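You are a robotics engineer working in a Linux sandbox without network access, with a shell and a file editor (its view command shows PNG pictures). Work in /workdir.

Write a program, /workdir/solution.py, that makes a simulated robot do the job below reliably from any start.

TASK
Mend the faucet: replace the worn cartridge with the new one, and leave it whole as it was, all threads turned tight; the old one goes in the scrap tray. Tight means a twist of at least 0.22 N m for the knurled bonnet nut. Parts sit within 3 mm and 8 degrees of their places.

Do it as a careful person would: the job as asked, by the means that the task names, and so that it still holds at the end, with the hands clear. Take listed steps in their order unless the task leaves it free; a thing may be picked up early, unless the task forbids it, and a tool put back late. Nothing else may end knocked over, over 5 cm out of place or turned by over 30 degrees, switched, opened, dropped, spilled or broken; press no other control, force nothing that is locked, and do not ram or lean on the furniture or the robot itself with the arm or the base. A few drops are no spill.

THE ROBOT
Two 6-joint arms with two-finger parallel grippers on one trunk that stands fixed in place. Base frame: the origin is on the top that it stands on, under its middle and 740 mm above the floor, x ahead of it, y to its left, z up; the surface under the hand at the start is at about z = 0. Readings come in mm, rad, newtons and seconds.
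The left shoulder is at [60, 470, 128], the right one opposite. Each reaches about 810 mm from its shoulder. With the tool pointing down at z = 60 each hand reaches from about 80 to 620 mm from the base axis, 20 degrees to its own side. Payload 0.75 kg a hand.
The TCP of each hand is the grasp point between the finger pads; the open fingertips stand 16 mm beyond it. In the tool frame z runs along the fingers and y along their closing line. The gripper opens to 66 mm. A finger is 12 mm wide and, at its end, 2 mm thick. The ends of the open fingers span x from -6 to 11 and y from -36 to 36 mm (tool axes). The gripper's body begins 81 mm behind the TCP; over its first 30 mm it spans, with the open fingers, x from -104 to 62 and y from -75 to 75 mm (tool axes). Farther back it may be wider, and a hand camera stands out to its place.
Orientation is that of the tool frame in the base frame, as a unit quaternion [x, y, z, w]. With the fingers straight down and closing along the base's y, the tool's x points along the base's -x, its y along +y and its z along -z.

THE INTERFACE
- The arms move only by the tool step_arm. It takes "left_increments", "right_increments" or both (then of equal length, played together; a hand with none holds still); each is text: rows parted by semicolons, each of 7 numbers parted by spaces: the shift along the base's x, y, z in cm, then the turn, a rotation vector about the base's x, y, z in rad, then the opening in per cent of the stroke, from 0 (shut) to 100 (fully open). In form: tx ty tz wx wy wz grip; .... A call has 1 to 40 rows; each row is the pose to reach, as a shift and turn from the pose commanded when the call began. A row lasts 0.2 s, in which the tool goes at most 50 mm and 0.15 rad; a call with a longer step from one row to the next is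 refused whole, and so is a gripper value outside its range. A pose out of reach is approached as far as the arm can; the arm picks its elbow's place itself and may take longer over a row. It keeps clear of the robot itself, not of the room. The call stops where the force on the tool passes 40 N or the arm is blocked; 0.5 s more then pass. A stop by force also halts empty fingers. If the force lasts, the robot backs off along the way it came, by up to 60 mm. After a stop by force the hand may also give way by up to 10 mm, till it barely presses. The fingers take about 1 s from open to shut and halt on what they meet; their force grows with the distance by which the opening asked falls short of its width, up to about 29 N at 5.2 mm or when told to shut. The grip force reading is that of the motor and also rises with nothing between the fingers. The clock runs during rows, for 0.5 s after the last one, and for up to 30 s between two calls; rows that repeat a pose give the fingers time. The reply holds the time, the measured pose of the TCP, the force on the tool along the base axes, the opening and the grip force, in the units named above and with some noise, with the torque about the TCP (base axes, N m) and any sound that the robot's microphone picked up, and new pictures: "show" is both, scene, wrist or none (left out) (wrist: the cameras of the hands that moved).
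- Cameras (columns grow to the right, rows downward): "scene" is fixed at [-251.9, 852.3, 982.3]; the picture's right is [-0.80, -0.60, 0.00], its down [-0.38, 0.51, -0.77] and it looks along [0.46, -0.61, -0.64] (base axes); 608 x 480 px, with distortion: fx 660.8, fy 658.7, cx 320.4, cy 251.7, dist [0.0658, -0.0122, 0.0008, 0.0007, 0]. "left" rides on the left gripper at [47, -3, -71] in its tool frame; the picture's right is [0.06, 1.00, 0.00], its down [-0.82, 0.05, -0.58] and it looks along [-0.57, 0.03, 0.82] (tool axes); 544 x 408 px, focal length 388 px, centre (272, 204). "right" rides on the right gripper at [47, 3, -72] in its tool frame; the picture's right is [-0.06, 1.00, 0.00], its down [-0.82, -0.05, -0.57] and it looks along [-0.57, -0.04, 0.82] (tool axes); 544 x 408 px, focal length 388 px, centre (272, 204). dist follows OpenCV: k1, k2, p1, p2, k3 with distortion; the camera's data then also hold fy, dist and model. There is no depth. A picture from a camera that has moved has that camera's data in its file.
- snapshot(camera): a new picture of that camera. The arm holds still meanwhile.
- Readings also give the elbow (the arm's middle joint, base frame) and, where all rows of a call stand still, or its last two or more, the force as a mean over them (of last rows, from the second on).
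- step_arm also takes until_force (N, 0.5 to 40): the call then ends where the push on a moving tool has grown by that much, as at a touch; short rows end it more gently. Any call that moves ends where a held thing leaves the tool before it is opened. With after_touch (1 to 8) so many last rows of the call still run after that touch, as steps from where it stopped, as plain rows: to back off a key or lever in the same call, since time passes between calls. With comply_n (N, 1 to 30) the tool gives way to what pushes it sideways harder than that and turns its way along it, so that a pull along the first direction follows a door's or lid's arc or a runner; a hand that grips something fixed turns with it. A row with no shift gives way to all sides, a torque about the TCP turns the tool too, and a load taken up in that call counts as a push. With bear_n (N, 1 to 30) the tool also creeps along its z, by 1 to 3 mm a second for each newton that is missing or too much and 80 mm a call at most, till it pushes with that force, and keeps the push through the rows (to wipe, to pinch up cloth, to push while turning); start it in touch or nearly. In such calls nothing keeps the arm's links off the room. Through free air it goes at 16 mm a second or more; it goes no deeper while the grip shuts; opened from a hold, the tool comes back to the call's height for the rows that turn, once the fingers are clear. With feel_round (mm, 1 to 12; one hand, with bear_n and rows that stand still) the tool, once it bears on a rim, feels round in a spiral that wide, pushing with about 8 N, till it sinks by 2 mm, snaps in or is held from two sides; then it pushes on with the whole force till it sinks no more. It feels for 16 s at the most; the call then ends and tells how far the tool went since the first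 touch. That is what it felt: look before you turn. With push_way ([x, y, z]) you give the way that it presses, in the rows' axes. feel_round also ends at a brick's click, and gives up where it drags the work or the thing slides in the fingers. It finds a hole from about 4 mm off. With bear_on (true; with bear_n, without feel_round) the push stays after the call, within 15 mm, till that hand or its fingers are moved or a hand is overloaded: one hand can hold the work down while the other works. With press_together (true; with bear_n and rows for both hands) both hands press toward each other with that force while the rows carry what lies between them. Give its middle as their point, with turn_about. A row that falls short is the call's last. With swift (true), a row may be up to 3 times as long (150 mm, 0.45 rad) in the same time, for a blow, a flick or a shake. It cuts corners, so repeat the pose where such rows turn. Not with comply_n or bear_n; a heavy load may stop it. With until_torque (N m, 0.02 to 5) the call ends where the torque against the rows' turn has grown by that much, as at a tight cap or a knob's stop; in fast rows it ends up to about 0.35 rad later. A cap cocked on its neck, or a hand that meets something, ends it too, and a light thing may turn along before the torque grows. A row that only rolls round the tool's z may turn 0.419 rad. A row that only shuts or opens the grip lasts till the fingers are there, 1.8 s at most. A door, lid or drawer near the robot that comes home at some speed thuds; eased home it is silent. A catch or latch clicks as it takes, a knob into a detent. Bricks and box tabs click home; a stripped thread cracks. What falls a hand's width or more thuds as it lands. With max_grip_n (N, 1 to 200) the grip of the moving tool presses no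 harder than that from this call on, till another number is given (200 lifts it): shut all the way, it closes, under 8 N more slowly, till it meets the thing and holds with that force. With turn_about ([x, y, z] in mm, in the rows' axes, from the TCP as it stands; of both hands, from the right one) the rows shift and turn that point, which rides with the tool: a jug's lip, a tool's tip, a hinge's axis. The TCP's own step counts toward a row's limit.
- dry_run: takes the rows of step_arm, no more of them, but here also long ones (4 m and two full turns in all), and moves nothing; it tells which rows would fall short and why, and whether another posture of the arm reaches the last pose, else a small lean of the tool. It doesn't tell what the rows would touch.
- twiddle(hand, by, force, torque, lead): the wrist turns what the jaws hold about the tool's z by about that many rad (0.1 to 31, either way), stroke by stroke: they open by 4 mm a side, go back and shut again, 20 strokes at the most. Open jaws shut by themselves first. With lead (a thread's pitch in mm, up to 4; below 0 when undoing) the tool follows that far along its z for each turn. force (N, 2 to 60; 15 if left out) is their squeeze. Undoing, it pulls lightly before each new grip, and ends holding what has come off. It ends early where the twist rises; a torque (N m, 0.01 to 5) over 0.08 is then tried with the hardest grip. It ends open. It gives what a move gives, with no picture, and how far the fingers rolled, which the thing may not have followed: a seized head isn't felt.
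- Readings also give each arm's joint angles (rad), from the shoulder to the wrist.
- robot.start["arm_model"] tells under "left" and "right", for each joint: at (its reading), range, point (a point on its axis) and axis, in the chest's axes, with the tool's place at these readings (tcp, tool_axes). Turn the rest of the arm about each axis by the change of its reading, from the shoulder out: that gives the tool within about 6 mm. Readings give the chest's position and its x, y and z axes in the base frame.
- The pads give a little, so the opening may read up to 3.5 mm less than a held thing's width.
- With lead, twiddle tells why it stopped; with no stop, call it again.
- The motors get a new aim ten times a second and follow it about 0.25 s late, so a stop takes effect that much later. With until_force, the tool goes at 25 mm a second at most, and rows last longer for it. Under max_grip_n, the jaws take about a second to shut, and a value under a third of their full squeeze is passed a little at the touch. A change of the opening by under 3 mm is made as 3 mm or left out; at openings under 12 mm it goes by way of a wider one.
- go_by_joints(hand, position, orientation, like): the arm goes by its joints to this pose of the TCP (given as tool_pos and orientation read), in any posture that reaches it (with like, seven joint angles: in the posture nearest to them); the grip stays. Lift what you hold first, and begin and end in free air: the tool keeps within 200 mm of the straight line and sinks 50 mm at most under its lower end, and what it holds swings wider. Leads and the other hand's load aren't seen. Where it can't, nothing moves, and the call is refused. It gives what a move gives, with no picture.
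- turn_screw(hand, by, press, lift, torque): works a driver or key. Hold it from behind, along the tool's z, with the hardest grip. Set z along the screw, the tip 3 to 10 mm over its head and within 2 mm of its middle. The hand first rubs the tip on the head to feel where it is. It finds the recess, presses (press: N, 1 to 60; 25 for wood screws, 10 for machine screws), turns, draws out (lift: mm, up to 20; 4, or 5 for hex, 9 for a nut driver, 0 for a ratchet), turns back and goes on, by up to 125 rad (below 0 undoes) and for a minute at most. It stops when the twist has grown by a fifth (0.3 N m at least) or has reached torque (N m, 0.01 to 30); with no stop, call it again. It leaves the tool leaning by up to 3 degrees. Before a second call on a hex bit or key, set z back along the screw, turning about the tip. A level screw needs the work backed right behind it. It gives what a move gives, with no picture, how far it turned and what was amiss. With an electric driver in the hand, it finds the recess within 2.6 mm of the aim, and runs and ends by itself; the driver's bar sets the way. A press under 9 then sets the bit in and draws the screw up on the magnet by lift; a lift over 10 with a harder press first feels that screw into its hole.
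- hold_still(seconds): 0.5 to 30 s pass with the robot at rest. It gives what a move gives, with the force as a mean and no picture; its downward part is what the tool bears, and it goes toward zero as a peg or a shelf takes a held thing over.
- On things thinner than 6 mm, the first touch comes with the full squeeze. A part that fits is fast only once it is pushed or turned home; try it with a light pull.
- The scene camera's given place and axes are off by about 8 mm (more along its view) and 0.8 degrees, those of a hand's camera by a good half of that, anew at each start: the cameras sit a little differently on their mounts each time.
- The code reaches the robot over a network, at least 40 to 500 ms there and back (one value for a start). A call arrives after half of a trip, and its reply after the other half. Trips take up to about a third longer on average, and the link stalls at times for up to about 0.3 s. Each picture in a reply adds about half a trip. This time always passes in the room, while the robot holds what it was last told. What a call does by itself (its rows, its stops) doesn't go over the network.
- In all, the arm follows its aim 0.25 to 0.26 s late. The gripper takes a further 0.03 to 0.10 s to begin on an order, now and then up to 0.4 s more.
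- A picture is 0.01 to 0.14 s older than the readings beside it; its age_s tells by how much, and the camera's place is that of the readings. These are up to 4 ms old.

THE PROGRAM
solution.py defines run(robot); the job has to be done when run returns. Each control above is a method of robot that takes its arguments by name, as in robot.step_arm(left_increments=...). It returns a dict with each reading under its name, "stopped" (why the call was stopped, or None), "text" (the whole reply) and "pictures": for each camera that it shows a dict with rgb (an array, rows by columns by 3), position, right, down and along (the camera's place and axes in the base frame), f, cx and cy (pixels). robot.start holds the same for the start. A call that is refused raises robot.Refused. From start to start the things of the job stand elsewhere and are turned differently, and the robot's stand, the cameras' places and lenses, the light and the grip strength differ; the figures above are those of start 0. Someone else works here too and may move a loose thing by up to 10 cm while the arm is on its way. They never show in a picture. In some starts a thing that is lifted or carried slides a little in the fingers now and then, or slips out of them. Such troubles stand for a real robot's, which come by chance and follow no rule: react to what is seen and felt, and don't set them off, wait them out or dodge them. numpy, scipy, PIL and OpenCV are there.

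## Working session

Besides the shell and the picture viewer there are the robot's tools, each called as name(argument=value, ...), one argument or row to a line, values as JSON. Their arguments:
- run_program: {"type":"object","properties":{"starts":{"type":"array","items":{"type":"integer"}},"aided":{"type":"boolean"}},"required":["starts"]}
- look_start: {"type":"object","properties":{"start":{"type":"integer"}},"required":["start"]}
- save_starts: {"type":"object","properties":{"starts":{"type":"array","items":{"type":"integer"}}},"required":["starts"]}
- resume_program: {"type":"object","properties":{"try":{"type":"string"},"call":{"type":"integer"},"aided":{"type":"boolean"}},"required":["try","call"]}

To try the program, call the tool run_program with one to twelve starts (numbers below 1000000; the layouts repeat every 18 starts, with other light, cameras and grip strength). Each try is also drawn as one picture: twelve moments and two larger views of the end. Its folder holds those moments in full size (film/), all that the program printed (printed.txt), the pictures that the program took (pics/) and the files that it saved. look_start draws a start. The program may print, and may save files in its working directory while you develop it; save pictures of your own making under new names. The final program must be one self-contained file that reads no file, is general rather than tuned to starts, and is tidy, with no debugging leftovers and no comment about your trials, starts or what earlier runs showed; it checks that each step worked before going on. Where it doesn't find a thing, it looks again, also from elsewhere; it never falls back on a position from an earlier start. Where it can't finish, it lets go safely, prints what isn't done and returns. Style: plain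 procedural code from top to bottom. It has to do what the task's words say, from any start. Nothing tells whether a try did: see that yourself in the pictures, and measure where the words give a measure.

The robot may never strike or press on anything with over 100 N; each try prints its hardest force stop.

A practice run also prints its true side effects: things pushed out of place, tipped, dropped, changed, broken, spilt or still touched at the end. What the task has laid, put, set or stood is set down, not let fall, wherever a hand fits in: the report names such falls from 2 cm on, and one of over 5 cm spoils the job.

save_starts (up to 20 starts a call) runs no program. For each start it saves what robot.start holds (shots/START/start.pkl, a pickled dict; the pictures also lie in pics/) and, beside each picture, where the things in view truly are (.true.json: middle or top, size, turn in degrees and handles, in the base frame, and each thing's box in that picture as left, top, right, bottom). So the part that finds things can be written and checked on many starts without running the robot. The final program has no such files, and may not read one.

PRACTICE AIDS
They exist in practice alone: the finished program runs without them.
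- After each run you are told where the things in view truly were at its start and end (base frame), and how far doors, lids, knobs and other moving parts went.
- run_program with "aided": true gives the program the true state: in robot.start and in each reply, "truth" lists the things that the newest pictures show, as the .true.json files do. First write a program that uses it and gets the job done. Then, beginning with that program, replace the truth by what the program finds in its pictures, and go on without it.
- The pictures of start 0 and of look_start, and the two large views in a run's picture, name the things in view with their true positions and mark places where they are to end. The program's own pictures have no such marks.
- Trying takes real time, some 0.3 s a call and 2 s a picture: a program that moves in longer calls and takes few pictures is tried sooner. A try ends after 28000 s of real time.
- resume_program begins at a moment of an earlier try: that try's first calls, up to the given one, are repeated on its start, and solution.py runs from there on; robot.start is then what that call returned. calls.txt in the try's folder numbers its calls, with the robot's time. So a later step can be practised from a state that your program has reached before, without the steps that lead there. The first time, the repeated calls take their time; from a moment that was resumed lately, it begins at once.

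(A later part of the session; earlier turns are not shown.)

```bash
cd /workdir; grep -n "" runs/029_start1/trace.txt | awk -F: '$1>0' | grep -E "^[0-9]+:(#(25[3-9]|2[6-9][0-9]|30[0-9]) |\*\*|   look)" | sed -n '60,150p' | cut -c1-260
```

```text
253:**   fit_upright #193 OPENED 0.81 moved [-0.6 -0.  -0. ]
267:**   pull #206 False 5 steps Fz -20..-5 side 11
278:**   hold_down #216  l t=340.9 p=[338.2 109.4  55.5] yaw=67.6 z=[ 10.3 -29.4] F=[-5.4, 7.8, 24.6] T=[0.01, 0.06, -0.03] w=0.0 7 steps Fz 2..25 side 9
289:**   pull #226 True 10 steps Fz -24..-3 side 9
301:   look 32 faucet [289.0, 53.0, 59.0] yaw -108.0 tilt 0 z [0.0, 117.0]; new cartridge [355.0, 275.0, 37.0] yaw -6.0 tilt 0 z [4.0, 70.0]; knurled bonnet nut [94.0, 265.0, 8.0] yaw 160.0 tilt 0 z [0.0, 16.0]; chrome dome cap [69.0, 164.0, 14.0] yaw -136.0 t
302:**   check_grip #237 0.89 [  4.4   0.2 -57.3] yaw -168.0 lean [-4.5 -0.3]
316:**   set_down #250 [ 338.1 -225.9    4. ] yaw -126.3 l 4 steps Fz 1..12 side 1
319:#253 look<look<look_at<survey r t=388.1 p=[ 294.7 -254.9  248. ] yaw=41.5 z=[-10.5  -9.3] F=[-3.3, -3.4, -2.5] T=[0.04, -0.08, 0.1] w=65.5 
320:   look 33 faucet [289.0, 53.0, 59.0] yaw -108.0 tilt 0 z [0.0, 117.0]; new cartridge [355.0, 275.0, 37.0] yaw -6.0 tilt 0 z [4.0, 70.0]; knurled bonnet nut [94.0, 265.0, 8.0] yaw 160.0 tilt 0 z [0.0, 16.0]; chrome dome cap [69.0, 164.0, 14.0] yaw -136.0 t
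321:**   find_scrap_tray #253 [ 337. -227.] looks 1
322:** == call 253 fit_cartridge new cartridge
323:#254 move<travel<park<persist r t=390.4 p=[ 270.8 -467.7  280.5] yaw=-0.3 z=[ 0.1 -0.1] F=[3.1, 1.2, 2.8] T=[-0.05, 0.06, -0.05] w=65.5 
324:#255 move<travel<look_at<surv l t=392.4 p=[249.9 327.8 239. ] yaw=-34.7 z=[-11.7   8.7] F=[-3.3, 3.6, -2.3] T=[0.0, -0.07, 0.0] w=65.9 
325:#256 look<look<look_at<survey l t=393.4 p=[250.  327.7 239.2] yaw=-34.7 z=[-11.9   8.6] F=[-2.2, 2.1, -3.0] T=[0.01, -0.11, 0.04] w=65.9 
326:   look 34 faucet [289.0, 53.0, 59.0] yaw -108.0 tilt 0 z [0.0, 117.0]; new cartridge [355.0, 275.0, 37.0] yaw -6.0 tilt 0 z [4.0, 70.0]; chrome dome cap [69.0, 164.0, 14.0] yaw -136.0 tilt 0 z [0.0, 28.0]; chrome lever handle [-11.0, 228.0, 13.0] yaw 165.
327:#257 move<travel<look_at<loca l t=396.5 p=[315.1  69.4 200.8] yaw=-57.3 z=[-0.6  0.4] F=[-4.0, 7.1, -2.7] T=[-0.08, 0.02, 0.1] w=65.9 
328:#258 move<travel<look_at<loca l t=397.7 p=[316.7  66.4 154.4] yaw=-57.9 z=[ 0.2 -0.3] F=[0.5, -3.6, 2.5] T=[0.0, 0.04, 0.04] w=65.9 
329:#259 look<look<look_at<locate l t=398.7 p=[316.7  66.5 154.2] yaw=-57.9 z=[ 0.3 -0.2] F=[1.3, -1.6, 2.0] T=[0.0, 0.04, 0.05] w=65.9 
330:   look 35 faucet [289.0, 53.0, 59.0] yaw -108.0 tilt 0 z [0.0, 117.0]; new cartridge [355.0, 275.0, 37.0] yaw -6.0 tilt 0 z [4.0, 70.0]; chrome dome cap [69.0, 164.0, 14.0] yaw -136.0 tilt 0 z [0.0, 28.0]; chrome lever handle [-11.0, 228.0, 13.0] yaw 165.
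331:**   locate #259 EMPTY [329.3  41.3   1.1] yaw -107.6 l moved [-0.2 -6.3  1.1] tilt 0 looks 1
332:#260 move<travel<look_at<loca l t=399.8 p=[315.2  68.7 197.1] yaw=-57.8 z=[-0.4  0.8] F=[-1.2, 2.6, -2.7] T=[-0.04, 0.01, 0.02] w=65.9 
333:#261 move<travel<look_at<loca l t=401.8 p=[337.1 280.3 214.6] yaw=-33.5 z=[ 0.7 -0.3] F=[4.4, -3.1, 2.4] T=[0.09, 0.01, 0.03] w=65.9 
334:#262 move<travel<look_at<loca l t=403.2 p=[336.9 289.3 121.3] yaw=-33.1 z=[ 0.8 -0.4] F=[1.5, -0.3, 3.2] T=[0.02, 0.09, 0.02] w=65.9 
335:#263 look<look<look_at<locate l t=404.2 p=[336.9 289.4 121.1] yaw=-33.1 z=[ 0.8 -0.3] F=[-0.4, -0.3, 2.8] T=[0.01, 0.07, 0.01] w=65.9 
336:   look 36 faucet [289.0, 53.0, 59.0] yaw -108.0 tilt 0 z [0.0, 117.0]; new cartridge [355.0, 275.0, 37.0] yaw -6.0 tilt 0 z [4.0, 70.0]; chrome dome cap [69.0, 164.0, 14.0] yaw -136.0 tilt 0 z [0.0, 28.0]; chrome lever handle [-11.0, 228.0, 13.0] yaw 165.
337:**   locate #263 new cartridge [362.8 274.6   4.2] yaw 170.9 moved [0.4 0.4 2.1] tilt 0 looks 1
338:#264 move<travel<look_at<loca l t=405.4 p=[336.6 292.7 194.6] yaw=-33.0 z=[-0.5  0.4] F=[-0.9, -0.5, -3.1] T=[-0.05, -0.02, 0.08] w=65.9 
339:#265 move<travel<look_at<loca l t=408.2 p=[346.5 257.1 209.6] yaw=41.0 z=[0.8 1.9] F=[-3.4, 3.3, -1.5] T=[-0.01, -0.02, -0.05] w=65.9 
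340:#266 move<travel<look_at<loca l t=409.6 p=[343.1 251.4 123. ] yaw=41.5 z=[ 0.6 -0.3] F=[0.7, -1.9, 2.2] T=[0.08, 0.0, 0.03] w=65.9 
341:#267 look<look<look_at<locate l t=410.6 p=[343.1 251.6 122.8] yaw=41.5 z=[ 0.6 -0.3] F=[-0.2, -0.6, 2.5] T=[0.09, 0.02, 0.05] w=65.9 
342:   look 37 faucet [289.0, 53.0, 59.0] yaw -108.0 tilt 0 z [0.0, 117.0]; new cartridge [355.0, 275.0, 37.0] yaw -6.0 tilt 0 z [4.0, 70.0]; chrome dome cap [69.0, 164.0, 14.0] yaw -136.0 tilt 0 z [0.0, 28.0]; chrome lever handle [-11.0, 228.0, 13.0] yaw 165.
343:**   locate #267 new cartridge [362.4 275.9   3.9] yaw -7.2 moved [-0.4  1.3 -0.3] tilt 0 looks 1
344:#268 move<travel<hang_over<re l t=411.7 p=[363.5 277.  112.9] yaw=42.9 z=[-0.1 -0.1] F=[0.0, -0.4, 1.1] T=[0.09, 0.01, 0.08] w=65.9 
345:#269 move<hang_over<reach_rou l t=412.5 p=[363.9 277.1  94.8] yaw=42.7 z=[-0.  -0.2] F=[0.4, -1.1, 1.6] T=[0.06, 0.05, 0.0] w=65.9 
346:#270 look<look<reach_round<gr l t=413.5 p=[363.8 277.2  94.4] yaw=42.7 z=[-0.  -0.2] F=[-0.2, -0.8, 1.8] T=[0.07, 0.03, 0.08] w=65.9 
347:   look 38 faucet [289.0, 53.0, 59.0] yaw -108.0 tilt 0 z [0.0, 117.0]; new cartridge [355.0, 275.0, 37.0] yaw -6.0 tilt 0 z [4.0, 70.0]; chrome dome cap [69.0, 164.0, 14.0] yaw -136.0 tilt 0 z [0.0, 28.0]; chrome lever handle [-11.0, 228.0, 13.0] yaw 165.
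348:**   fit_upright #270 new cartridge 0.86 moved [0.2 0.2 0.5]
349:#271 move<come_down<reach_rou l t=415.0 p=[365.1 278.2  58.8] yaw=43.1 z=[-0.1  0.3] F=[0.6, -0.2, 2.5] T=[-0.01, 0.08, -0.02] w=65.9 
350:#272 nudge<settle<come_down<r l t=415.8 p=[364.7 278.2  58.1] yaw=43.0 z=[0.1 0.2] F=[1.3, -0.1, 1.5] T=[0.09, 0.03, -0.05] w=65.9 
351:#273 nudge<settle<come_down<r l t=416.6 p=[363.9 276.8  57.9] yaw=43.0 z=[-0.3 -0.1] F=[0.9, -0.5, 1.2] T=[0.02, -0.02, 0.03] w=65.9 
352:#274 set_grip<shut_on<grasp<p l t=418.3 p=[363.5 276.7  57.6] yaw=43.0 z=[-0.3 -0.2] F=[0.6, -0.1, 1.1] T=[0.07, -0.02, 0.01] w=33.6 
353:#275 set_grip<shut_on<grasp<p l t=419.3 p=[363.4 276.8  57.5] yaw=43.0 z=[-0.3 -0.2] F=[0.1, -0.1, 1.7] T=[0.02, -0.02, 0.05] w=33.6 
354:#276 set_grip<open_hand<clear l t=420.9 p=[363.1 276.9  57.3] yaw=43.1 z=[-0.5 -0.2] F=[0.7, -0.8, 0.9] T=[0.04, -0.05, 0.02] w=65.5 
355:#277 move<lift<clear_hands<pe l t=423.7 p=[361.8 278.1 194. ] yaw=42.7 z=[-2.   0.6] F=[0.8, 0.1, -2.8] T=[-0.02, -0.08, -0.06] w=65.5 
356:#278 move<travel<look_at<loca l t=424.5 p=[362.2 277.8 204.8] yaw=42.7 z=[-2.   0.6] F=[-0.3, 0.3, -2.4] T=[-0.02, -0.06, -0.09] w=65.5 
357:#279 move<travel<look_at<loca l t=428.1 p=[317.3  65.4 211.4] yaw=-56.7 z=[-2.  -0.3] F=[-4.1, 7.6, -2.7] T=[0.0, 0.0, 0.06] w=65.5 
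358:#280 move<travel<look_at<loca l t=429.4 p=[314.6  60.4 151.7] yaw=-57.9 z=[-0.3 -0. ] F=[2.8, -4.5, 2.1] T=[0.03, 0.05, 0.07] w=65.5 
359:#281 look<look<look_at<locate l t=430.4 p=[314.5  60.4 151.6] yaw=-57.9 z=[-0.3 -0. ] F=[2.6, -5.2, 1.2] T=[0.03, 0.08, 0.06] w=65.5 
360:   look 39 faucet [289.0, 53.0, 59.0] yaw -108.0 tilt 0 z [0.0, 117.0]; new cartridge [355.0, 275.0, 37.0] yaw -2.0 tilt 0 z [4.0, 70.0]; chrome dome cap [69.0, 164.0, 14.0] yaw -136.0 tilt 0 z [0.0, 28.0]; chrome lever handle [-11.0, 228.0, 13.0] yaw 165.
361:**   locate #281 EMPTY [329.2  41.    1.2] yaw -107.5 l moved [-0.1 -0.3  0.2] tilt 0 looks 1
362:#282 move<travel<look_at<loca l t=431.4 p=[314.1  61.1 203.7] yaw=-58.0 z=[-0.5  0.2] F=[-1.7, 4.5, -3.3] T=[-0.03, 0.03, 0.02] w=65.5 
363:#283 move<travel<look_at<loca l t=433.4 p=[338.  286.3 210.7] yaw=-33.3 z=[ 0.5 -0.2] F=[3.1, -3.1, 2.8] T=[0.07, 0.05, 0.06] w=65.5 
364:#284 move<travel<look_at<loca l t=434.8 p=[338.1 289.4 123. ] yaw=-32.8 z=[ 0.7 -0.5] F=[-0.5, -1.7, 2.1] T=[0.02, 0.05, 0.04] w=65.5 
365:#285 look<look<look_at<locate l t=435.8 p=[338.2 289.5 122.2] yaw=-32.8 z=[ 0.7 -0.5] F=[0.1, -2.2, 2.0] T=[0.05, 0.05, 0.09] w=65.5 
366:   look 40 faucet [289.0, 53.0, 59.0] yaw -108.0 tilt 0 z [0.0, 117.0]; new cartridge [355.0, 275.0, 37.0] yaw -2.0 tilt 0 z [4.0, 70.0]; chrome dome cap [69.0, 164.0, 14.0] yaw -136.0 tilt 0 z [0.0, 28.0]; chrome lever handle [-11.0, 228.0, 13.0] yaw 165.
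367:**   locate #285 new cartridge [362.5 274.4   4.5] yaw -2.2 moved [ 0.1 -1.5  0.6] tilt 0 looks 1
368:#286 move<travel<look_at<loca l t=437.1 p=[335.1 291.2 194. ] yaw=-32.9 z=[-0.4  0.3] F=[-0.5, 1.1, -2.4] T=[0.01, -0.05, -0.03] w=65.5 
369:#287 move<travel<look_at<loca l t=440.1 p=[348.7 255.8 210.5] yaw=47.5 z=[0.3 1.9] F=[-3.9, 3.6, -2.4] T=[-0.06, 0.0, -0.05] w=65.5 
370:#288 move<travel<look_at<loca l t=441.5 p=[347.2 250.3 121.8] yaw=47.9 z=[ 0.6 -0. ] F=[-0.1, -0.5, 2.1] T=[0.09, 0.01, -0.01] w=65.5 
371:#289 look<look<look_at<locate l t=442.5 p=[347.1 250.4 121.6] yaw=47.9 z=[ 0.6 -0. ] F=[1.1, 0.3, 1.1] T=[0.07, 0.02, -0.03] w=65.5 
372:   look 41 faucet [289.0, 53.0, 59.0] yaw -108.0 tilt 0 z [0.0, 117.0]; new cartridge [355.0, 275.0, 37.0] yaw -2.0 tilt 0 z [4.0, 70.0]; chrome dome cap [69.0, 164.0, 14.0] yaw -136.0 tilt 0 z [0.0, 28.0]; chrome lever handle [-11.0, 228.0, 13.0] yaw 165.
373:**   locate #289 new cartridge [362.5 275.8   4.2] yaw -2.2 moved [-0.   1.4 -0.3] tilt 0 looks 1
374:#290 move<travel<hang_over<re l t=443.6 p=[362.7 275.7 114.6] yaw=47.4 z=[ 0.4 -0.2] F=[0.4, -1.4, 3.2] T=[0.05, 0.03, 0.04] w=65.5 
375:#291 move<hang_over<reach_rou l t=444.4 p=[363.  277.1  95.9] yaw=47.3 z=[-0.5 -0.2] F=[0.8, -0.3, 2.1] T=[0.05, 0.02, 0.03] w=65.5 
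376:#292 look<look<reach_round<gr l t=445.4 p=[363.3 277.   95.1] yaw=47.3 z=[-0.5 -0.2] F=[0.0, -0.5, 2.2] T=[0.09, 0.04, -0.02] w=65.5 
377:   look 42 faucet [289.0, 53.0, 59.0] yaw -108.0 tilt 0 z [0.0, 117.0]; new cartridge [355.0, 275.0, 37.0] yaw -2.0 tilt 0 z [4.0, 70.0]; chrome dome cap [69.0, 164.0, 14.0] yaw -136.0 tilt 0 z [0.0, 28.0]; chrome lever handle [-11.0, 228.0, 13.0] yaw 165.
378:**   fit_upright #292 new cartridge 0.87 moved [0.1 0.  0.5]
379:#293 move<come_down<reach_rou l t=446.8 p=[363.5 278.4  58.1] yaw=47.2 z=[-0.  0.] F=[1.7, 0.5, 1.1] T=[-0.03, 0.06, -0.05] w=65.5 
380:#294 nudge<settle<come_down<r l t=447.6 p=[363.1 278.5  57.3] yaw=47.2 z=[-0.2  0.1] F=[-0.2, 0.6, 1.5] T=[0.04, 0.02, -0.06] w=65.5 
381:#295 nudge<settle<come_down<r l t=448.4 p=[363.8 277.5  56.7] yaw=47.3 z=[-0.1 -0.3] F=[0.8, -1.5, 1.7] T=[0.04, 0.01, -0.07] w=65.5 
382:#296 set_grip<shut_on<grasp<p l t=450.0 p=[363.6 277.4  56.4] yaw=47.8 z=[-0.1 -0.3] F=[-1.7, -0.5, 1.7] T=[-0.12, -0.03, -0.04] w=33.6 
383:#297 set_grip<shut_on<grasp<p l t=451.0 p=[363.6 277.5  56.4] yaw=47.8 z=[-0.1 -0.3] F=[-0.5, 0.0, 1.9] T=[-0.12, -0.04, -0.08] w=33.6 
384:#298 set_grip<open_hand<clear l t=452.6 p=[363.5 276.9  56.3] yaw=47.6 z=[-0.1 -0.5] F=[2.0, -1.0, 1.5] T=[0.08, 0.02, 0.03] w=65.5 
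385:#299 move<lift<clear_hands<pe l t=455.4 p=[364.3 277.3 194.5] yaw=47.6 z=[-1.1  0.2] F=[0.1, -0.3, -3.0] T=[-0.07, -0.05, -0.04] w=65.5 
386:#300 move<travel<look_at<loca l t=456.2 p=[364.4 277.2 205.1] yaw=47.6 z=[-1.   0.4] F=[0.8, 0.0, -3.4] T=[-0.06, 0.01, -0.01] w=65.5 
387:#301 move<travel<look_at<loca l t=460.0 p=[316.6  65.1 209.6] yaw=-56.8 z=[-2.2  0. ] F=[-4.7, 6.6, -3.8] T=[0.01, -0.05, 0.05] w=65.5 
388:#302 move<travel<look_at<loca l t=461.2 p=[314.1  61.6 148. ] yaw=-58.3 z=[-0.3  0.4] F=[5.1, -7.2, 1.3] T=[-0.01, 0.08, 0.04] w=65.5 
389:#303 look<look<look_at<locate l t=462.2 p=[314.   61.6 148.1] yaw=-58.3 z=[-0.3  0.4] F=[4.5, -7.2, 0.3] T=[-0.02, 0.08, 0.03] w=65.5 
390:   look 43 faucet [289.0, 53.0, 59.0] yaw -108.0 tilt 0 z [0.0, 117.0]; new cartridge [355.0, 275.0, 37.0] yaw -2.0 tilt 0 z [4.0, 70.0]; chrome dome cap [69.0, 164.0, 14.0] yaw -136.0 tilt 0 z [0.0, 28.0]; chrome lever handle [-11.0, 228.0, 13.0] yaw 165.
391:**   locate #303 EMPTY [329.2  41.1   1.2] yaw -107.6 l moved [ 0.   0.1 -0.1] tilt 0 looks 1
392:#304 move<travel<look_at<loca l t=463.3 p=[314.   61.2 203.7] yaw=-58.4 z=[-0.4  0.4] F=[-1.2, 2.5, -2.3] T=[-0.06, -0.01, 0.02] w=65.5 
393:#305 move<travel<look_at<loca l t=465.3 p=[338.  283.9 215.3] yaw=-33.1 z=[ 0.5 -0.2] F=[5.6, -1.8, 2.1] T=[0.0, 0.05, 0.06] w=65.5 
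394:#306 move<travel<look_at<loca l t=466.7 p=[337.5 290.2 121.1] yaw=-32.7 z=[ 1.1 -0.5] F=[0.4, -1.0, 1.4] T=[0.03, 0.04, 0.03] w=65.5 
395:#307 look<look<look_at<locate l t=467.7 p=[337.5 290.3 120.7] yaw=-32.7 z=[ 1.1 -0.5] F=[0.6, -0.6, 2.0] T=[0.09, 0.05, 0.02] w=65.5 
396:   look 44 faucet [289.0, 53.0, 59.0] yaw -108.0 tilt 0 z [0.0, 117.0]; new cartridge [355.0, 275.0, 37.0] yaw -2.0 tilt 0 z [4.0, 70.0]; chrome dome cap [69.0, 164.0, 14.0] yaw -136.0 tilt 0 z [0.0, 28.0]; chrome lever handle [-11.0, 228.0, 13.0] yaw 165.
397:**   locate #307 new cartridge [362.9 274.4   4.5] yaw -1.5 moved [ 0.4 -1.4  0.3] tilt 0 looks 1
398:#308 move<travel<look_at<loca l t=468.9 p=[336.8 291.1 195. ] yaw=-32.8 z=[-0.2  0.2] F=[0.5, -0.2, -3.2] T=[0.02, -0.01, 0.04] w=65.5 
399:#309 move<travel<look_at<loca l t=472.0 p=[348.  257.6 211.6] yaw=48.3 z=[0.3 1.6] F=[-3.4, 3.8, -2.5] T=[-0.01, -0.03, -0.04] w=65.5 
402:   look 45 faucet [289.0, 53.0, 59.0] yaw -108.0 tilt 0 z [0.0, 117.0]; new cartridge [355.0, 275.0, 37.0] yaw -2.0 tilt 0 z [4.0, 70.0]; chrome dome cap [69.0, 164.0, 14.0] yaw -136.0 tilt 0 z [0.0, 28.0]; chrome lever handle [-11.0, 228.0, 13.0] yaw 165.
403:**   locate #311 new cartridge [362.4 276.    4.4] yaw -1.6 moved [-0.4  1.6 -0.1] tilt 0 looks 1
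407:   look 46 faucet [289.0, 53.0, 59.0] yaw -108.0 tilt 0 z [0.0, 117.0]; new cartridge [355.0, 275.0, 37.0] yaw -2.0 tilt 0 z [4.0, 70.0]; chrome dome cap [69.0, 164.0, 14.0] yaw -136.0 tilt 0 z [0.0, 28.0]; chrome lever handle [-11.0, 228.0, 13.0] yaw 165.
```

```bash
cd /workdir; awk '/== call 743/,0' runs/029_start1/trace.txt | grep -v "^   look" | sed -n '22,80p' | cut -c1-250
```

```text
#761 move<travel<put_on<press l t=1064.1 p=[-15.2 191.3 203.2] yaw=-105.1 z=[0.5 2.3] u=[-14.9 192.9 183.9] F=[-0.3, -0.4, -3.5] T=[-0.06, 0.0, 0.03] w=41.6 
#762 move<travel<put_on<press l t=1067.3 p=[327.4  40.6 205.1] yaw=-17.5 z=[0.7 0.9] u=[326.9  41.1 185.7] F=[-4.2, 8.0, -4.6] T=[-0.02, -0.05, -0.06] w=41.6 
#763 move<travel<put_on<press l t=1068.3 p=[331.5  37.7 193. ] yaw=-16.9 z=[-0.1 -0.3] u=[330.7  37.8 173.6] F=[0.5, -2.1, 2.1] T=[0.07, -0.02, 0.09] w=41.6 
#764 look<look<check_grip<put l t=1069.3 p=[331.5  37.7 192.8] yaw=-16.9 z=[-0.1 -0.3] u=[330.7  37.8 173.4] F=[2.2, -1.0, 1.4] T=[0.07, -0.05, 0.06] w=41.6 
**   check_grip #764 0.84 [ -1.2  -0.1 -19.8] yaw -89.1 lean [0.3 0.2]
#765 move<travel<hang_over<ho l t=1070.5 p=[329.2  42.4 198.2] yaw=-19.7 z=[-0.6  0.9] u=[327.9  43.  178.4] F=[-3.2, 3.9, -4.6] T=[-0.06, 0.01, 0.05] w=41.6 
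#766 move<hang_over<hover<put l t=1071.2 p=[333.   40.2 183.1] yaw=-19.7 z=[0.2 0.4] u=[331.9  40.6 163.3] F=[6.1, -10.2, 2.3] T=[0.03, 0.04, -0.01] w=41.6 
#767 settle<hang_over<hover<p l t=1072.1 p=[332.1  41.2 185. ] yaw=-19.9 z=[0.3 0.2] u=[331.   41.5 165.2] F=[6.0, -9.5, 0.8] T=[0.01, 0.02, 0.03] w=41.6 
#768 nudge<settle<hang_over<h l t=1072.9 p=[331.5  42.5 185.9] yaw=-19.9 z=[0.4 0. ] u=[330.4  42.8 166.1] F=[6.9, -10.2, 1.6] T=[0.04, -0.02, -0.02] w=41.6 
#769 nudge<settle<hang_over<h l t=1073.7 p=[330.3  41.4 186.4] yaw=-19.8 z=[ 0.3 -0.3] u=[329.2  41.5 166.6] F=[6.0, -10.0, 1.3] T=[0.11, -0.03, -0.05] w=41.6 
#770 move<come_down<hover<put l t=1074.5 p=[330.   41.3 177.5] yaw=-19.4 z=[ 0.1 -0.3] u=[328.9  41.5 157.7] F=[5.8, -7.5, 1.3] T=[0.07, -0.02, -0.03] w=41.6 
#771 creep<feel_in<put_on<pre l t=1075.7 p=[329.9  41.8 173.6] yaw=-19.4 z=[-0.1 -0.1] u=[328.7  42.  153.9] F=[6.5, -8.9, 0.5] T=[0.05, -0.03, -0.06] w=41.6 
#772 creep<feel_in<put_on<pre l t=1076.9 p=[330.1  42.  170.7] yaw=-19.4 z=[ 0.  -0.1] u=[328.9  42.2 150.9] F=[6.0, -10.3, 0.5] T=[0.09, -0.02, -0.08] w=41.6 
#773 creep<feel_in<put_on<pre l t=1078.1 p=[329.8  42.  169.5] yaw=-19.4 z=[ 0.1 -0.3] u=[328.7  42.2 149.7] F=[5.9, -9.3, 1.6] T=[0.06, -0.02, -0.06] w=41.6 
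#774 creep<feel_in<put_on<pre l t=1079.3 p=[330.1  41.3 168.5] yaw=-19.4 z=[ 0.3 -0.6] u=[329.1  41.4 148.7] F=[6.1, -9.5, 2.2] T=[0.03, -0.03, -0.02] w=41.6 
#775 creep<feel_in<put_on<pre l t=1080.5 p=[330.1  41.3 168.4] yaw=-19.4 z=[ 0.4 -0.8] u=[329.1  41.3 148.6] F=[5.7, -8.1, 3.3] T=[0.03, 0.0, -0.02] w=41.6 
#776 creep<feel_in<put_on<pre l t=1081.7 p=[330.1  41.5 166.8] yaw=-19.4 z=[ 0.5 -1. ] u=[329.1  41.5 147. ] F=[5.0, -6.4, 2.3] T=[0.04, -0.01, 0.02] w=41.6 
#777 creep<feel_in<put_on<pre l t=1082.9 p=[330.1  41.6 166.7] yaw=-19.5 z=[ 0.6 -1. ] u=[329.2  41.5 146.9] F=[1.4, -2.9, -0.7] T=[-0.13, -0.03, -0.08] w=41.6 
#778 creep<feel_in<put_on<pre l t=1084.1 p=[330.3  41.2 164.8] yaw=-19.5 z=[ 0.7 -0.9] u=[329.4  41.2 145. ] F=[3.4, -4.8, 2.1] T=[-0.01, 0.03, -0.04] w=41.6 
#779 creep<feel_in<put_on<pre l t=1085.2 p=[330.3  41.5 162.3] yaw=-19.5 z=[ 0.7 -0.9] u=[329.4  41.4 142.5] F=[4.3, -6.3, 1.6] T=[0.04, 0.05, -0.06] w=41.6 
**   feel_in #779 True 9 steps Fz -1..3 side 12 u=[329.4  41.4 142.5]
#780 creep<feel_in<press_on<p l t=1086.5 p=[330.3  41.5 161.2] yaw=-19.5 z=[ 0.7 -0.9] u=[329.4  41.4 141.4] F=[1.8, -2.4, -0.2] T=[0.01, 0.02, -0.05] w=41.6 
#781 creep<feel_in<press_on<p l t=1087.7 p=[330.7  41.7 159.3] yaw=-19.4 z=[ 0.7 -0.9] u=[329.8  41.6 139.5] F=[2.5, -1.5, 0.4] T=[0.05, 0.02, -0.07] w=41.6 
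#782 creep<feel_in<press_on<p l t=1088.8 p=[330.8  41.4 158.6] yaw=-19.4 z=[ 0.8 -0.9] u=[329.9  41.3 138.8] F=[2.8, -3.6, 5.2] T=[0.1, 0.11, -0.06] w=41.6 
#783 creep<feel_in<press_on<p l t=1090.0 p=[330.9  41.4 158.4] yaw=-19.4 z=[ 0.9 -1.1] u=[330.   41.3 138.6] F=[3.8, -4.2, 9.5] T=[0.13, 0.13, -0.01] w=41.6 
#784 creep<feel_in<press_on<p l t=1091.2 p=[331.   41.4 158.1] yaw=-19.4 z=[ 1.  -1.2] u=[330.2  41.2 138.3] F=[3.7, -3.9, 10.8] T=[0.14, 0.12, -0.01] w=41.6 
#785 creep<feel_in<press_on<p l t=1092.4 p=[330.9  41.4 157.8] yaw=-19.4 z=[ 1.2 -1.6] u=[330.1  41.1 138. ] F=[3.3, -2.8, 10.3] T=[0.12, 0.08, -0.08] w=41.6 
#786 creep<feel_in<press_on<p l t=1093.6 p=[330.9  41.4 157.6] yaw=-19.4 z=[ 1.3 -1.7] u=[330.1  41.1 137.8] F=[2.9, -3.5, 12.1] T=[0.11, 0.13, -0.08] w=41.6 
#787 creep<feel_in<press_on<p l t=1094.8 p=[331.   41.5 157.4] yaw=-19.4 z=[ 1.5 -2. ] u=[330.3  41.1 137.6] F=[1.7, -0.8, 13.7] T=[0.12, 0.11, -0.07] w=41.6 
#788 creep<feel_in<press_on<p l t=1096.0 p=[331.   41.4 157.6] yaw=-19.4 z=[ 1.6 -2.1] u=[330.4  40.9 137.8] F=[1.3, -1.8, 15.5] T=[0.5, 0.12, -0.03] w=41.6 heard: snap
**   feel_in #788 True 9 steps Fz -0..16 side 6 u=[330.4  40.9 137.8]
#789 ease<open_hand<seated<pr l t=1097.0 p=[330.9  41.4 157.5] yaw=-19.4 z=[ 1.7 -2. ] u=[330.4  41.  137.7] F=[2.1, -3.0, 10.9] T=[0.38, 0.02, -0.06] w=41.6 
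#790 ease<open_hand<seated<pr l t=1098.0 p=[330.9  41.4 157.4] yaw=-19.4 z=[ 1.7 -2. ] u=[330.4  41.  137.6] F=[3.3, -2.8, 4.3] T=[0.32, 0.17, -0.04] w=41.6 
#791 set_grip<open_hand<seate l t=1099.6 p=[329.6  41.8 156.2] yaw=-19.4 z=[ 1.4 -1.9] F=[1.3, -1.9, 1.4] T=[-0.03, -0.05, -0.03] w=65.9 heard: pop
#792 move<lift<press_on<persi l t=1101.2 p=[328.1  44.1 199.1] yaw=-19.4 z=[ 1.  -1.4] F=[-4.3, 8.1, -2.9] T=[-0.04, -0.07, 0.04] w=65.9 
#793 move<travel<park<run<run l t=1104.6 p=[272.1 467.6 281.3] yaw=-0.1 z=[ 0.2 -0.8] F=[1.5, -0.8, 0.8] T=[0.02, -0.07, 0.06] w=65.9 
```

```bash
cd /workdir; awk '/== call 571/,/== call 743/' runs/029_start1/trace.txt | grep -v "^   look" | grep -E "creep|\*\*|set_grip|ease" | cut -c1-215 | sed -n '1,75p'
```

```text
** == call 571 press_on dome cap
**   locate #573 OPENED [329.4  41.3   1.3] yaw -107.2 l moved [ 1.   0.7 -0.1] tilt 0 looks 1
**   locate #577 dome cap [ 75.5 160.3  -3.6] yaw -135.9 l moved [-0.  -4.1 -3.6] tilt 0 looks 1
**   fit_upright #582 dome cap 0.84 moved [-0.   1.4  1.7]
#594 set_grip<shut_on<grasp<p l t=869.6 p=[ 79.9 155.9  18.7] yaw=-87.2 z=[-0.9 -1.7] F=[5.6, 6.9, 19.1] T=[0.54, -0.56, 0.13] w=50.2 
#595 set_grip<shut_on<grasp<p l t=870.6 p=[ 79.5 155.4  18.6] yaw=-87.3 z=[-1.  -1.9] F=[5.6, 7.6, 16.7] T=[0.47, -0.47, 0.12] w=50.2 
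**   check_grip #600 0.53 [ -3.6  -1.6 -20.1] yaw -54.0 lean [-2.5 -5.5]
#618 creep<feel_in<put_on<pre l t=893.9 p=[335.4  39.1 151.9] yaw=-53.2 z=[-5.5 -1.3] u=[330.1  40.6 132.2] F=[3.9, -4.3, 0.1] T=[0.11, -0.02, -0.07] w=50.2 
#619 creep<feel_in<put_on<pre l t=895.1 p=[335.4  39.3 148.2] yaw=-53.1 z=[-5.4 -1.3] u=[330.1  40.8 128.5] F=[5.4, -9.0, 1.5] T=[0.08, 0.02, -0.01] w=50.2 
#620 creep<feel_in<put_on<pre l t=896.3 p=[335.2  39.5 146.3] yaw=-53.1 z=[-5.5 -1.3] u=[329.8  41.  126.6] F=[6.3, -9.3, 1.1] T=[0.1, 0.0, -0.01] w=50.2 
#621 creep<feel_in<put_on<pre l t=897.5 p=[335.2  38.9 145.7] yaw=-53.1 z=[-5.4 -1.4] u=[329.9  40.3 126. ] F=[5.2, -7.2, 2.4] T=[0.06, -0.01, -0.01] w=50.2 
#622 creep<feel_in<put_on<pre l t=898.7 p=[335.6  38.8 142.2] yaw=-53.1 z=[-5.4 -1.6] u=[330.3  40.1 122.5] F=[5.8, -7.4, 3.3] T=[0.0, 0.04, -0.04] w=50.2 
#623 creep<feel_in<put_on<pre l t=899.9 p=[335.5  38.8 141.9] yaw=-53.1 z=[-5.1 -1.8] u=[330.3  40.1 122.2] F=[5.6, -8.0, 3.0] T=[0.03, 0.03, -0.01] w=50.2 
#624 creep<feel_in<put_on<pre l t=901.0 p=[335.3  38.6 141.4] yaw=-53.0 z=[-5.  -2.1] u=[330.1  39.8 121.6] F=[7.1, -10.3, 4.0] T=[-0.06, 0.01, 0.04] w=50.2 
#625 creep<feel_in<put_on<pre l t=902.2 p=[335.1  38.6 141.2] yaw=-52.9 z=[-4.8 -2.5] u=[330.   39.6 121.4] F=[6.7, -7.6, 6.2] T=[-0.05, 0.01, 0.05] w=50.2 
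#626 creep<feel_in<put_on<pre l t=903.5 p=[334.9  38.6 141.2] yaw=-53.0 z=[-5.  -2.6] u=[329.7  39.6 121.5] F=[0.7, -1.0, 1.6] T=[-0.16, -0.14, 0.15] w=50.2 
#627 creep<feel_in<put_on<pre l t=904.6 p=[334.6  38.8 140.9] yaw=-53.1 z=[-5.  -2.7] u=[329.4  39.8 121.2] F=[4.6, -7.3, 7.2] T=[-0.07, -0.03, 0.13] w=50.2 
#628 creep<feel_in<put_on<pre l t=905.8 p=[334.3  39.  141. ] yaw=-53.1 z=[-5.1 -2.6] u=[329.1  40.  121.3] F=[-0.6, 0.6, -0.6] T=[-0.26, -0.15, 0.08] w=50.2 
#629 creep<feel_in<put_on<pre l t=907.0 p=[334.3  39.  141. ] yaw=-53.2 z=[-5.1 -2.6] u=[329.1  40.  121.3] F=[3.2, -5.2, 5.8] T=[-0.08, -0.06, 0.08] w=50.2 
#630 creep<feel_in<put_on<pre l t=908.2 p=[334.2  39.  140.2] yaw=-53.4 z=[-5.3 -2.5] u=[328.9  40.1 120.4] F=[-1.2, -0.3, 3.2] T=[-0.33, -0.05, 0.09] w=50.2 
#631 creep<feel_in<put_on<pre l t=909.4 p=[334.1  39.  140.1] yaw=-53.4 z=[-5.3 -2.5] u=[328.8  40.1 120.3] F=[2.7, -3.0, 7.1] T=[-0.13, 0.04, 0.07] w=50.2 
#632 creep<feel_in<put_on<pre l t=910.6 p=[333.6  38.9 138.8] yaw=-53.4 z=[-5.3 -2.4] u=[328.3  40.  119. ] F=[3.1, -4.5, 6.9] T=[-0.17, 0.04, -0.01] w=50.2 
#633 creep<feel_in<put_on<pre l t=911.8 p=[333.5  38.5 135.9] yaw=-53.4 z=[-5.4 -2.1] u=[328.2  39.7 116.2] F=[0.1, -1.6, 4.5] T=[-0.26, -0.13, 0.02] w=50.2 
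#634 creep<feel_in<put_on<pre l t=913.0 p=[333.5  38.4 135.1] yaw=-53.4 z=[-5.5 -2. ] u=[328.2  39.7 115.4] F=[2.9, -6.7, 6.2] T=[-0.08, 0.02, 0.06] w=50.2 
#635 creep<feel_in<put_on<pre l t=914.2 p=[333.9  38.2 133. ] yaw=-53.3 z=[-5.5 -2. ] u=[328.6  39.5 113.3] F=[5.0, -8.4, 8.9] T=[-0.01, 0.0, 0.07] w=50.2 
#636 creep<feel_in<put_on<pre l t=915.4 p=[334.   38.2 132.8] yaw=-53.4 z=[-5.5 -2. ] u=[328.7  39.5 113.1] F=[6.1, -11.4, 10.7] T=[0.1, 0.02, 0.09] w=50.2 
**   feel_in #636 True 19 steps Fz -1..11 side 13 u=[328.7  39.5 113.1]
#637 creep<feel_in<press_on<p l t=916.6 p=[334.   38.3 132.7] yaw=-53.4 z=[-5.4 -2.2] u=[328.7  39.4 113. ] F=[3.4, -7.9, 13.0] T=[-0.01, -0.01, 0.03] w=50.2 
#638 creep<feel_in<press_on<p l t=917.8 p=[334.   38.3 132.7] yaw=-53.4 z=[-5.4 -2.2] u=[328.7  39.4 113. ] F=[2.2, -3.8, 13.1] T=[-0.04, -0.02, 0.07] w=50.2 
#639 creep<feel_in<press_on<p l t=918.9 p=[334.   38.3 132.7] yaw=-53.4 z=[-5.4 -2.2] u=[328.7  39.4 113. ] F=[-0.5, -2.2, 16.2] T=[0.05, -0.02, 0.07] w=50.2 
#640 creep<feel_in<press_on<p l t=920.1 p=[334.   38.3 132.8] yaw=-53.4 z=[-5.4 -2.3] u=[328.7  39.5 113.1] F=[1.7, -4.2, 17.1] T=[0.22, 0.0, 0.08] w=50.2 
#641 creep<feel_in<press_on<p l t=921.3 p=[334.   38.3 132.8] yaw=-53.4 z=[-5.4 -2.3] u=[328.7  39.5 113.1] F=[-0.5, -2.3, 18.9] T=[0.22, 0.05, 0.12] w=50.2 
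#642 creep<feel_in<press_on<p l t=922.5 p=[334.   38.5 132.7] yaw=-53.5 z=[-5.  -2.7] u=[328.8  39.5 113. ] F=[0.8, -3.2, 22.5] T=[0.26, 0.02, 0.07] w=50.2 
#643 creep<feel_in<press_on<p l t=923.7 p=[334.   38.5 132.7] yaw=-53.5 z=[-5.  -2.7] u=[328.8  39.5 113. ] F=[-0.6, 0.7, 23.0] T=[0.24, 0.02, 0.07] w=50.2 
#644 creep<feel_in<press_on<p l t=924.9 p=[334.   38.5 132.7] yaw=-53.5 z=[-4.8 -3. ] u=[328.9  39.5 112.9] F=[0.4, -2.1, 26.2] T=[0.22, 0.04, 0.09] w=50.2 
#645 creep<feel_in<press_on<p l t=926.1 p=[333.9  38.3 131.5] yaw=-53.6 z=[-4.8 -3.1] u=[328.8  39.2 111.7] F=[0.5, -1.8, 26.6] T=[0.22, 0.06, 0.05] w=50.2 
#646 creep<feel_in<press_on<p l t=927.3 p=[334.1  37.6 127.3] yaw=-53.6 z=[-4.9 -3.2] u=[329.   38.4 107.5] F=[-1.2, -1.0, 22.5] T=[0.14, 0.07, 0.05] w=50.2 
#647 creep<feel_in<press_on<p l t=928.5 p=[334.1  37.5 126.8] yaw=-53.6 z=[-5.  -3.1] u=[329.   38.3 107. ] F=[-1.0, 0.3, 26.3] T=[0.26, 0.01, 0.04] w=50.2 
#648 creep<feel_in<press_on<p l t=929.7 p=[334.3  37.6 126.7] yaw=-53.6 z=[-4.9 -3.2] u=[329.2  38.4 106.9] F=[0.2, -0.5, 29.8] T=[0.3, 0.01, 0.09] w=50.2 
#649 creep<feel_in<press_on<p l t=930.9 p=[334.3  37.6 126.7] yaw=-53.6 z=[-4.8 -3.2] u=[329.2  38.4 106.9] F=[-1.4, -0.7, 32.6] T=[0.45, -0.01, 0.11] w=50.2 
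#650 creep<feel_in<press_on<p l t=932.0 p=[334.3  37.6 126.7] yaw=-53.6 z=[-4.8 -3.3] u=[329.2  38.4 106.9] F=[0.1, 0.8, 33.5] T=[0.42, -0.01, 0.16] w=50.2 
**   feel_in #650 False 14 steps Fz 13..34 side 9 u=[329.2  38.4 106.9]
#651 ease<clear_hands<persist l t=933.0 p=[334.2  37.6 126.7] yaw=-53.6 z=[-4.7 -3.4] u=[329.2  38.4 106.9] F=[-1.5, -0.3, 20.4] T=[0.3, -0.05, 0.1] w=50.2 
#652 ease<clear_hands<persist l t=934.0 p=[334.2  37.6 126.7] yaw=-53.5 z=[-4.6 -3.6] u=[329.2  38.3 106.8] F=[0.6, -3.2, 13.3] T=[0.29, -0.23, 0.06] w=50.2 
#653 ease<clear_hands<persist l t=935.0 p=[334.2  37.5 126.7] yaw=-53.5 z=[-4.6 -3.6] u=[329.2  38.2 106.8] F=[2.1, -1.9, 5.5] T=[0.11, -0.03, -0.01] w=50.2 
#654 creep<pull<draw_out<clea l t=936.2 p=[334.1  37.5 126.8] yaw=-53.7 z=[-4.6 -3.6] u=[329.1  38.2 106.9] F=[-0.5, 0.2, -1.9] T=[-0.1, -0.02, 0.04] w=50.2 
#655 creep<pull<draw_out<clea l t=937.4 p=[334.1  37.5 126.9] yaw=-53.7 z=[-4.6 -3.6] u=[329.1  38.2 107. ] F=[-0.9, -2.5, -4.2] T=[-0.12, -0.08, -0.01] w=50.2 
#656 creep<pull<draw_out<clea l t=938.6 p=[333.5  37.9 130.2] yaw=-53.7 z=[-4.8 -3.3] u=[328.4  38.7 110.4] F=[-1.2, 1.0, -3.9] T=[-0.1, -0.02, -0.04] w=50.2 
#657 creep<pull<draw_out<clea l t=939.8 p=[333.4  38.  132.8] yaw=-53.7 z=[-4.8 -3.2] u=[328.3  38.8 113. ] F=[-0.6, 0.7, -4.1] T=[-0.1, -0.04, -0.05] w=50.2 
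#658 creep<pull<draw_out<clea l t=941.0 p=[332.9  40.  136.3] yaw=-53.7 z=[-5.  -2.7] u=[327.7  41.  116.6] F=[-2.9, 5.1, -1.9] T=[-0.1, -0.07, -0.04] w=50.2 
#659 creep<pull<draw_out<clea l t=942.2 p=[333.4  38.6 142.4] yaw=-53.7 z=[-4.9 -2.9] u=[328.3  39.6 122.6] F=[-3.5, 6.3, -2.5] T=[-0.07, -0.02, -0.06] w=50.2 
#660 creep<pull<draw_out<clea l t=943.4 p=[334.6  37.1 148.6] yaw=-53.8 z=[-4.7 -3.1] u=[329.5  37.9 128.8] F=[-4.3, 7.0, -2.6] T=[-0.08, -0.05, -0.05] w=50.2 
**   pull #660 True 7 steps Fz -4..-2 side 8
**   check_grip #665 0.40 [ -3.6  -1.6 -20.1] yaw -54.0 lean [-2.5 -5.5]
#670 creep<set_down<clear_han l t=955.6 p=[ 78.1 165.1  27.2] yaw=-87.3 z=[-5.5  2.2] u=[ 74.4 169.4   7.5] F=[-1.2, -0.5, 2.6] T=[0.07, -0.03, 0.03] w=50.2 
#671 creep<set_down<clear_han l t=956.8 p=[ 78.1 165.1  24.8] yaw=-87.3 z=[-5.4  2.3] u=[ 74.5 169.5   5.1] F=[-1.5, -0.6, 1.7] T=[0.09, -0.04, 0.03] w=50.2 
#672 creep<set_down<clear_han l t=958.0 p=[ 78.2 165.1  23.2] yaw=-87.3 z=[-5.4  2.3] u=[ 74.5 169.4   3.5] F=[-0.5, -1.3, 2.0] T=[0.09, -0.03, 0.04] w=50.2 
#673 creep<set_down<clear_han l t=959.2 p=[ 78.5 164.6  20.4] yaw=-87.3 z=[-5.5  2.2] u=[ 74.8 168.9   0.7] F=[-0.8, -0.3, 3.4] T=[0.04, -0.11, -0.03] w=50.2 
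#674 creep<set_down<clear_han l t=960.4 p=[ 78.5 164.6  20.3] yaw=-87.1 z=[-5.5  2.2] u=[ 74.8 168.9   0.6] F=[-1.1, 0.4, 12.5] T=[0.12, -0.36, 0.04] w=50.0 
#675 ease<open_hand<set_down< l t=961.4 p=[ 78.5 164.6  20.3] yaw=-87.1 z=[-5.5  2.2] u=[ 74.8 168.9   0.6] F=[-1.8, 2.7, 13.1] T=[0.13, -0.31, 0.07] w=50.0 
#676 ease<open_hand<set_down< l t=962.4 p=[ 78.5 164.6  20.3] yaw=-87.1 z=[-5.5  2.2] u=[ 74.8 168.9   0.6] F=[-1.6, 3.8, 9.5] T=[-0.08, -0.33, 0.12] w=50.0 
#677 ease<open_hand<set_down< l t=963.4 p=[ 78.5 164.6  20.4] yaw=-87.1 z=[-5.5  2.2] u=[ 74.8 168.9   0.7] F=[-1.7, 3.0, 9.7] T=[0.04, -0.3, 0.08] w=50.0 
#678 ease<open_hand<set_down< l t=964.4 p=[ 78.5 164.6  20.3] yaw=-87.1 z=[-5.5  2.2] u=[ 74.8 168.9   0.6] F=[0.4, 1.6, 12.2] T=[0.17, -0.3, 0.02] w=50.0 
#679 set_grip<open_hand<set_d l t=965.8 p=[ 71.9 163.8  21.3] yaw=-87.2 z=[-6.1  1.9] F=[-4.8, 0.8, 13.8] T=[0.17, -0.4, 0.06] w=64.9 
#680 set_grip<open_hand<set_d l t=966.8 p=[ 71.9 163.8  21.3] yaw=-87.2 z=[-6.1  1.9] F=[-4.6, 2.2, 13.3] T=[0.11, -0.35, 0.08] w=64.9 
**   set_down #681 [ 75. 170.   0.] yaw -140.9 l 5 steps Fz 2..12 side 2
#682 set_grip<open_hand<clear l t=969.6 p=[ 77.4 169.1  67. ] yaw=-87.0 z=[-5.9  3.2] F=[0.3, 1.0, -3.1] T=[-0.06, 0.04, -0.02] w=65.9 
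**   locate #686 OPENED [329.4  41.4   1.1] yaw -107.2 l moved [ 0.   0.1 -0.2] tilt 0 looks 1
**   locate #690 dome cap [ 73.3 166.   -3.6] yaw -141.3 l moved [-1.5 -2.8 -3.6] tilt 0 looks 1
**   fit_upright #695 dome cap 0.83 moved [0.3 1.4 1.5]
#698 set_grip<shut_on<grasp<p l t=991.0 p=[ 73.8 164.7  17.8] yaw=-87.5 z=[-0.1  0.2] F=[-0.6, 5.7, 9.7] T=[-0.03, -0.32, 0.1] w=50.0 
#699 set_grip<shut_on<grasp<p l t=992.0 p=[ 73.8 164.7  17.8] yaw=-87.5 z=[-0.1  0.2] F=[-1.7, 5.0, 9.9] T=[-0.03, -0.33, 0.07] w=50.0 
**   check_grip #704 0.86 [ -3.8  -0.1 -19.7] yaw -45.4 lean [-1.4 -0. ]
#719 creep<feel_in<put_on<pre l t=1012.5 p=[332.   37.  144.8] yaw=-61.8 z=[-1.   1.2] u=[329.8  40.7 125.2] F=[3.3, -4.5, 2.4] T=[0.04, 0.04, -0.08] w=50.0 
#720 creep<feel_in<put_on<pre l t=1013.7 p=[331.9  37.  142.1] yaw=-61.8 z=[-0.9  1. ] u=[329.7  40.7 122.5] F=[3.0, -3.6, 1.8] T=[0.04, -0.03, -0.05] w=50.0 
```

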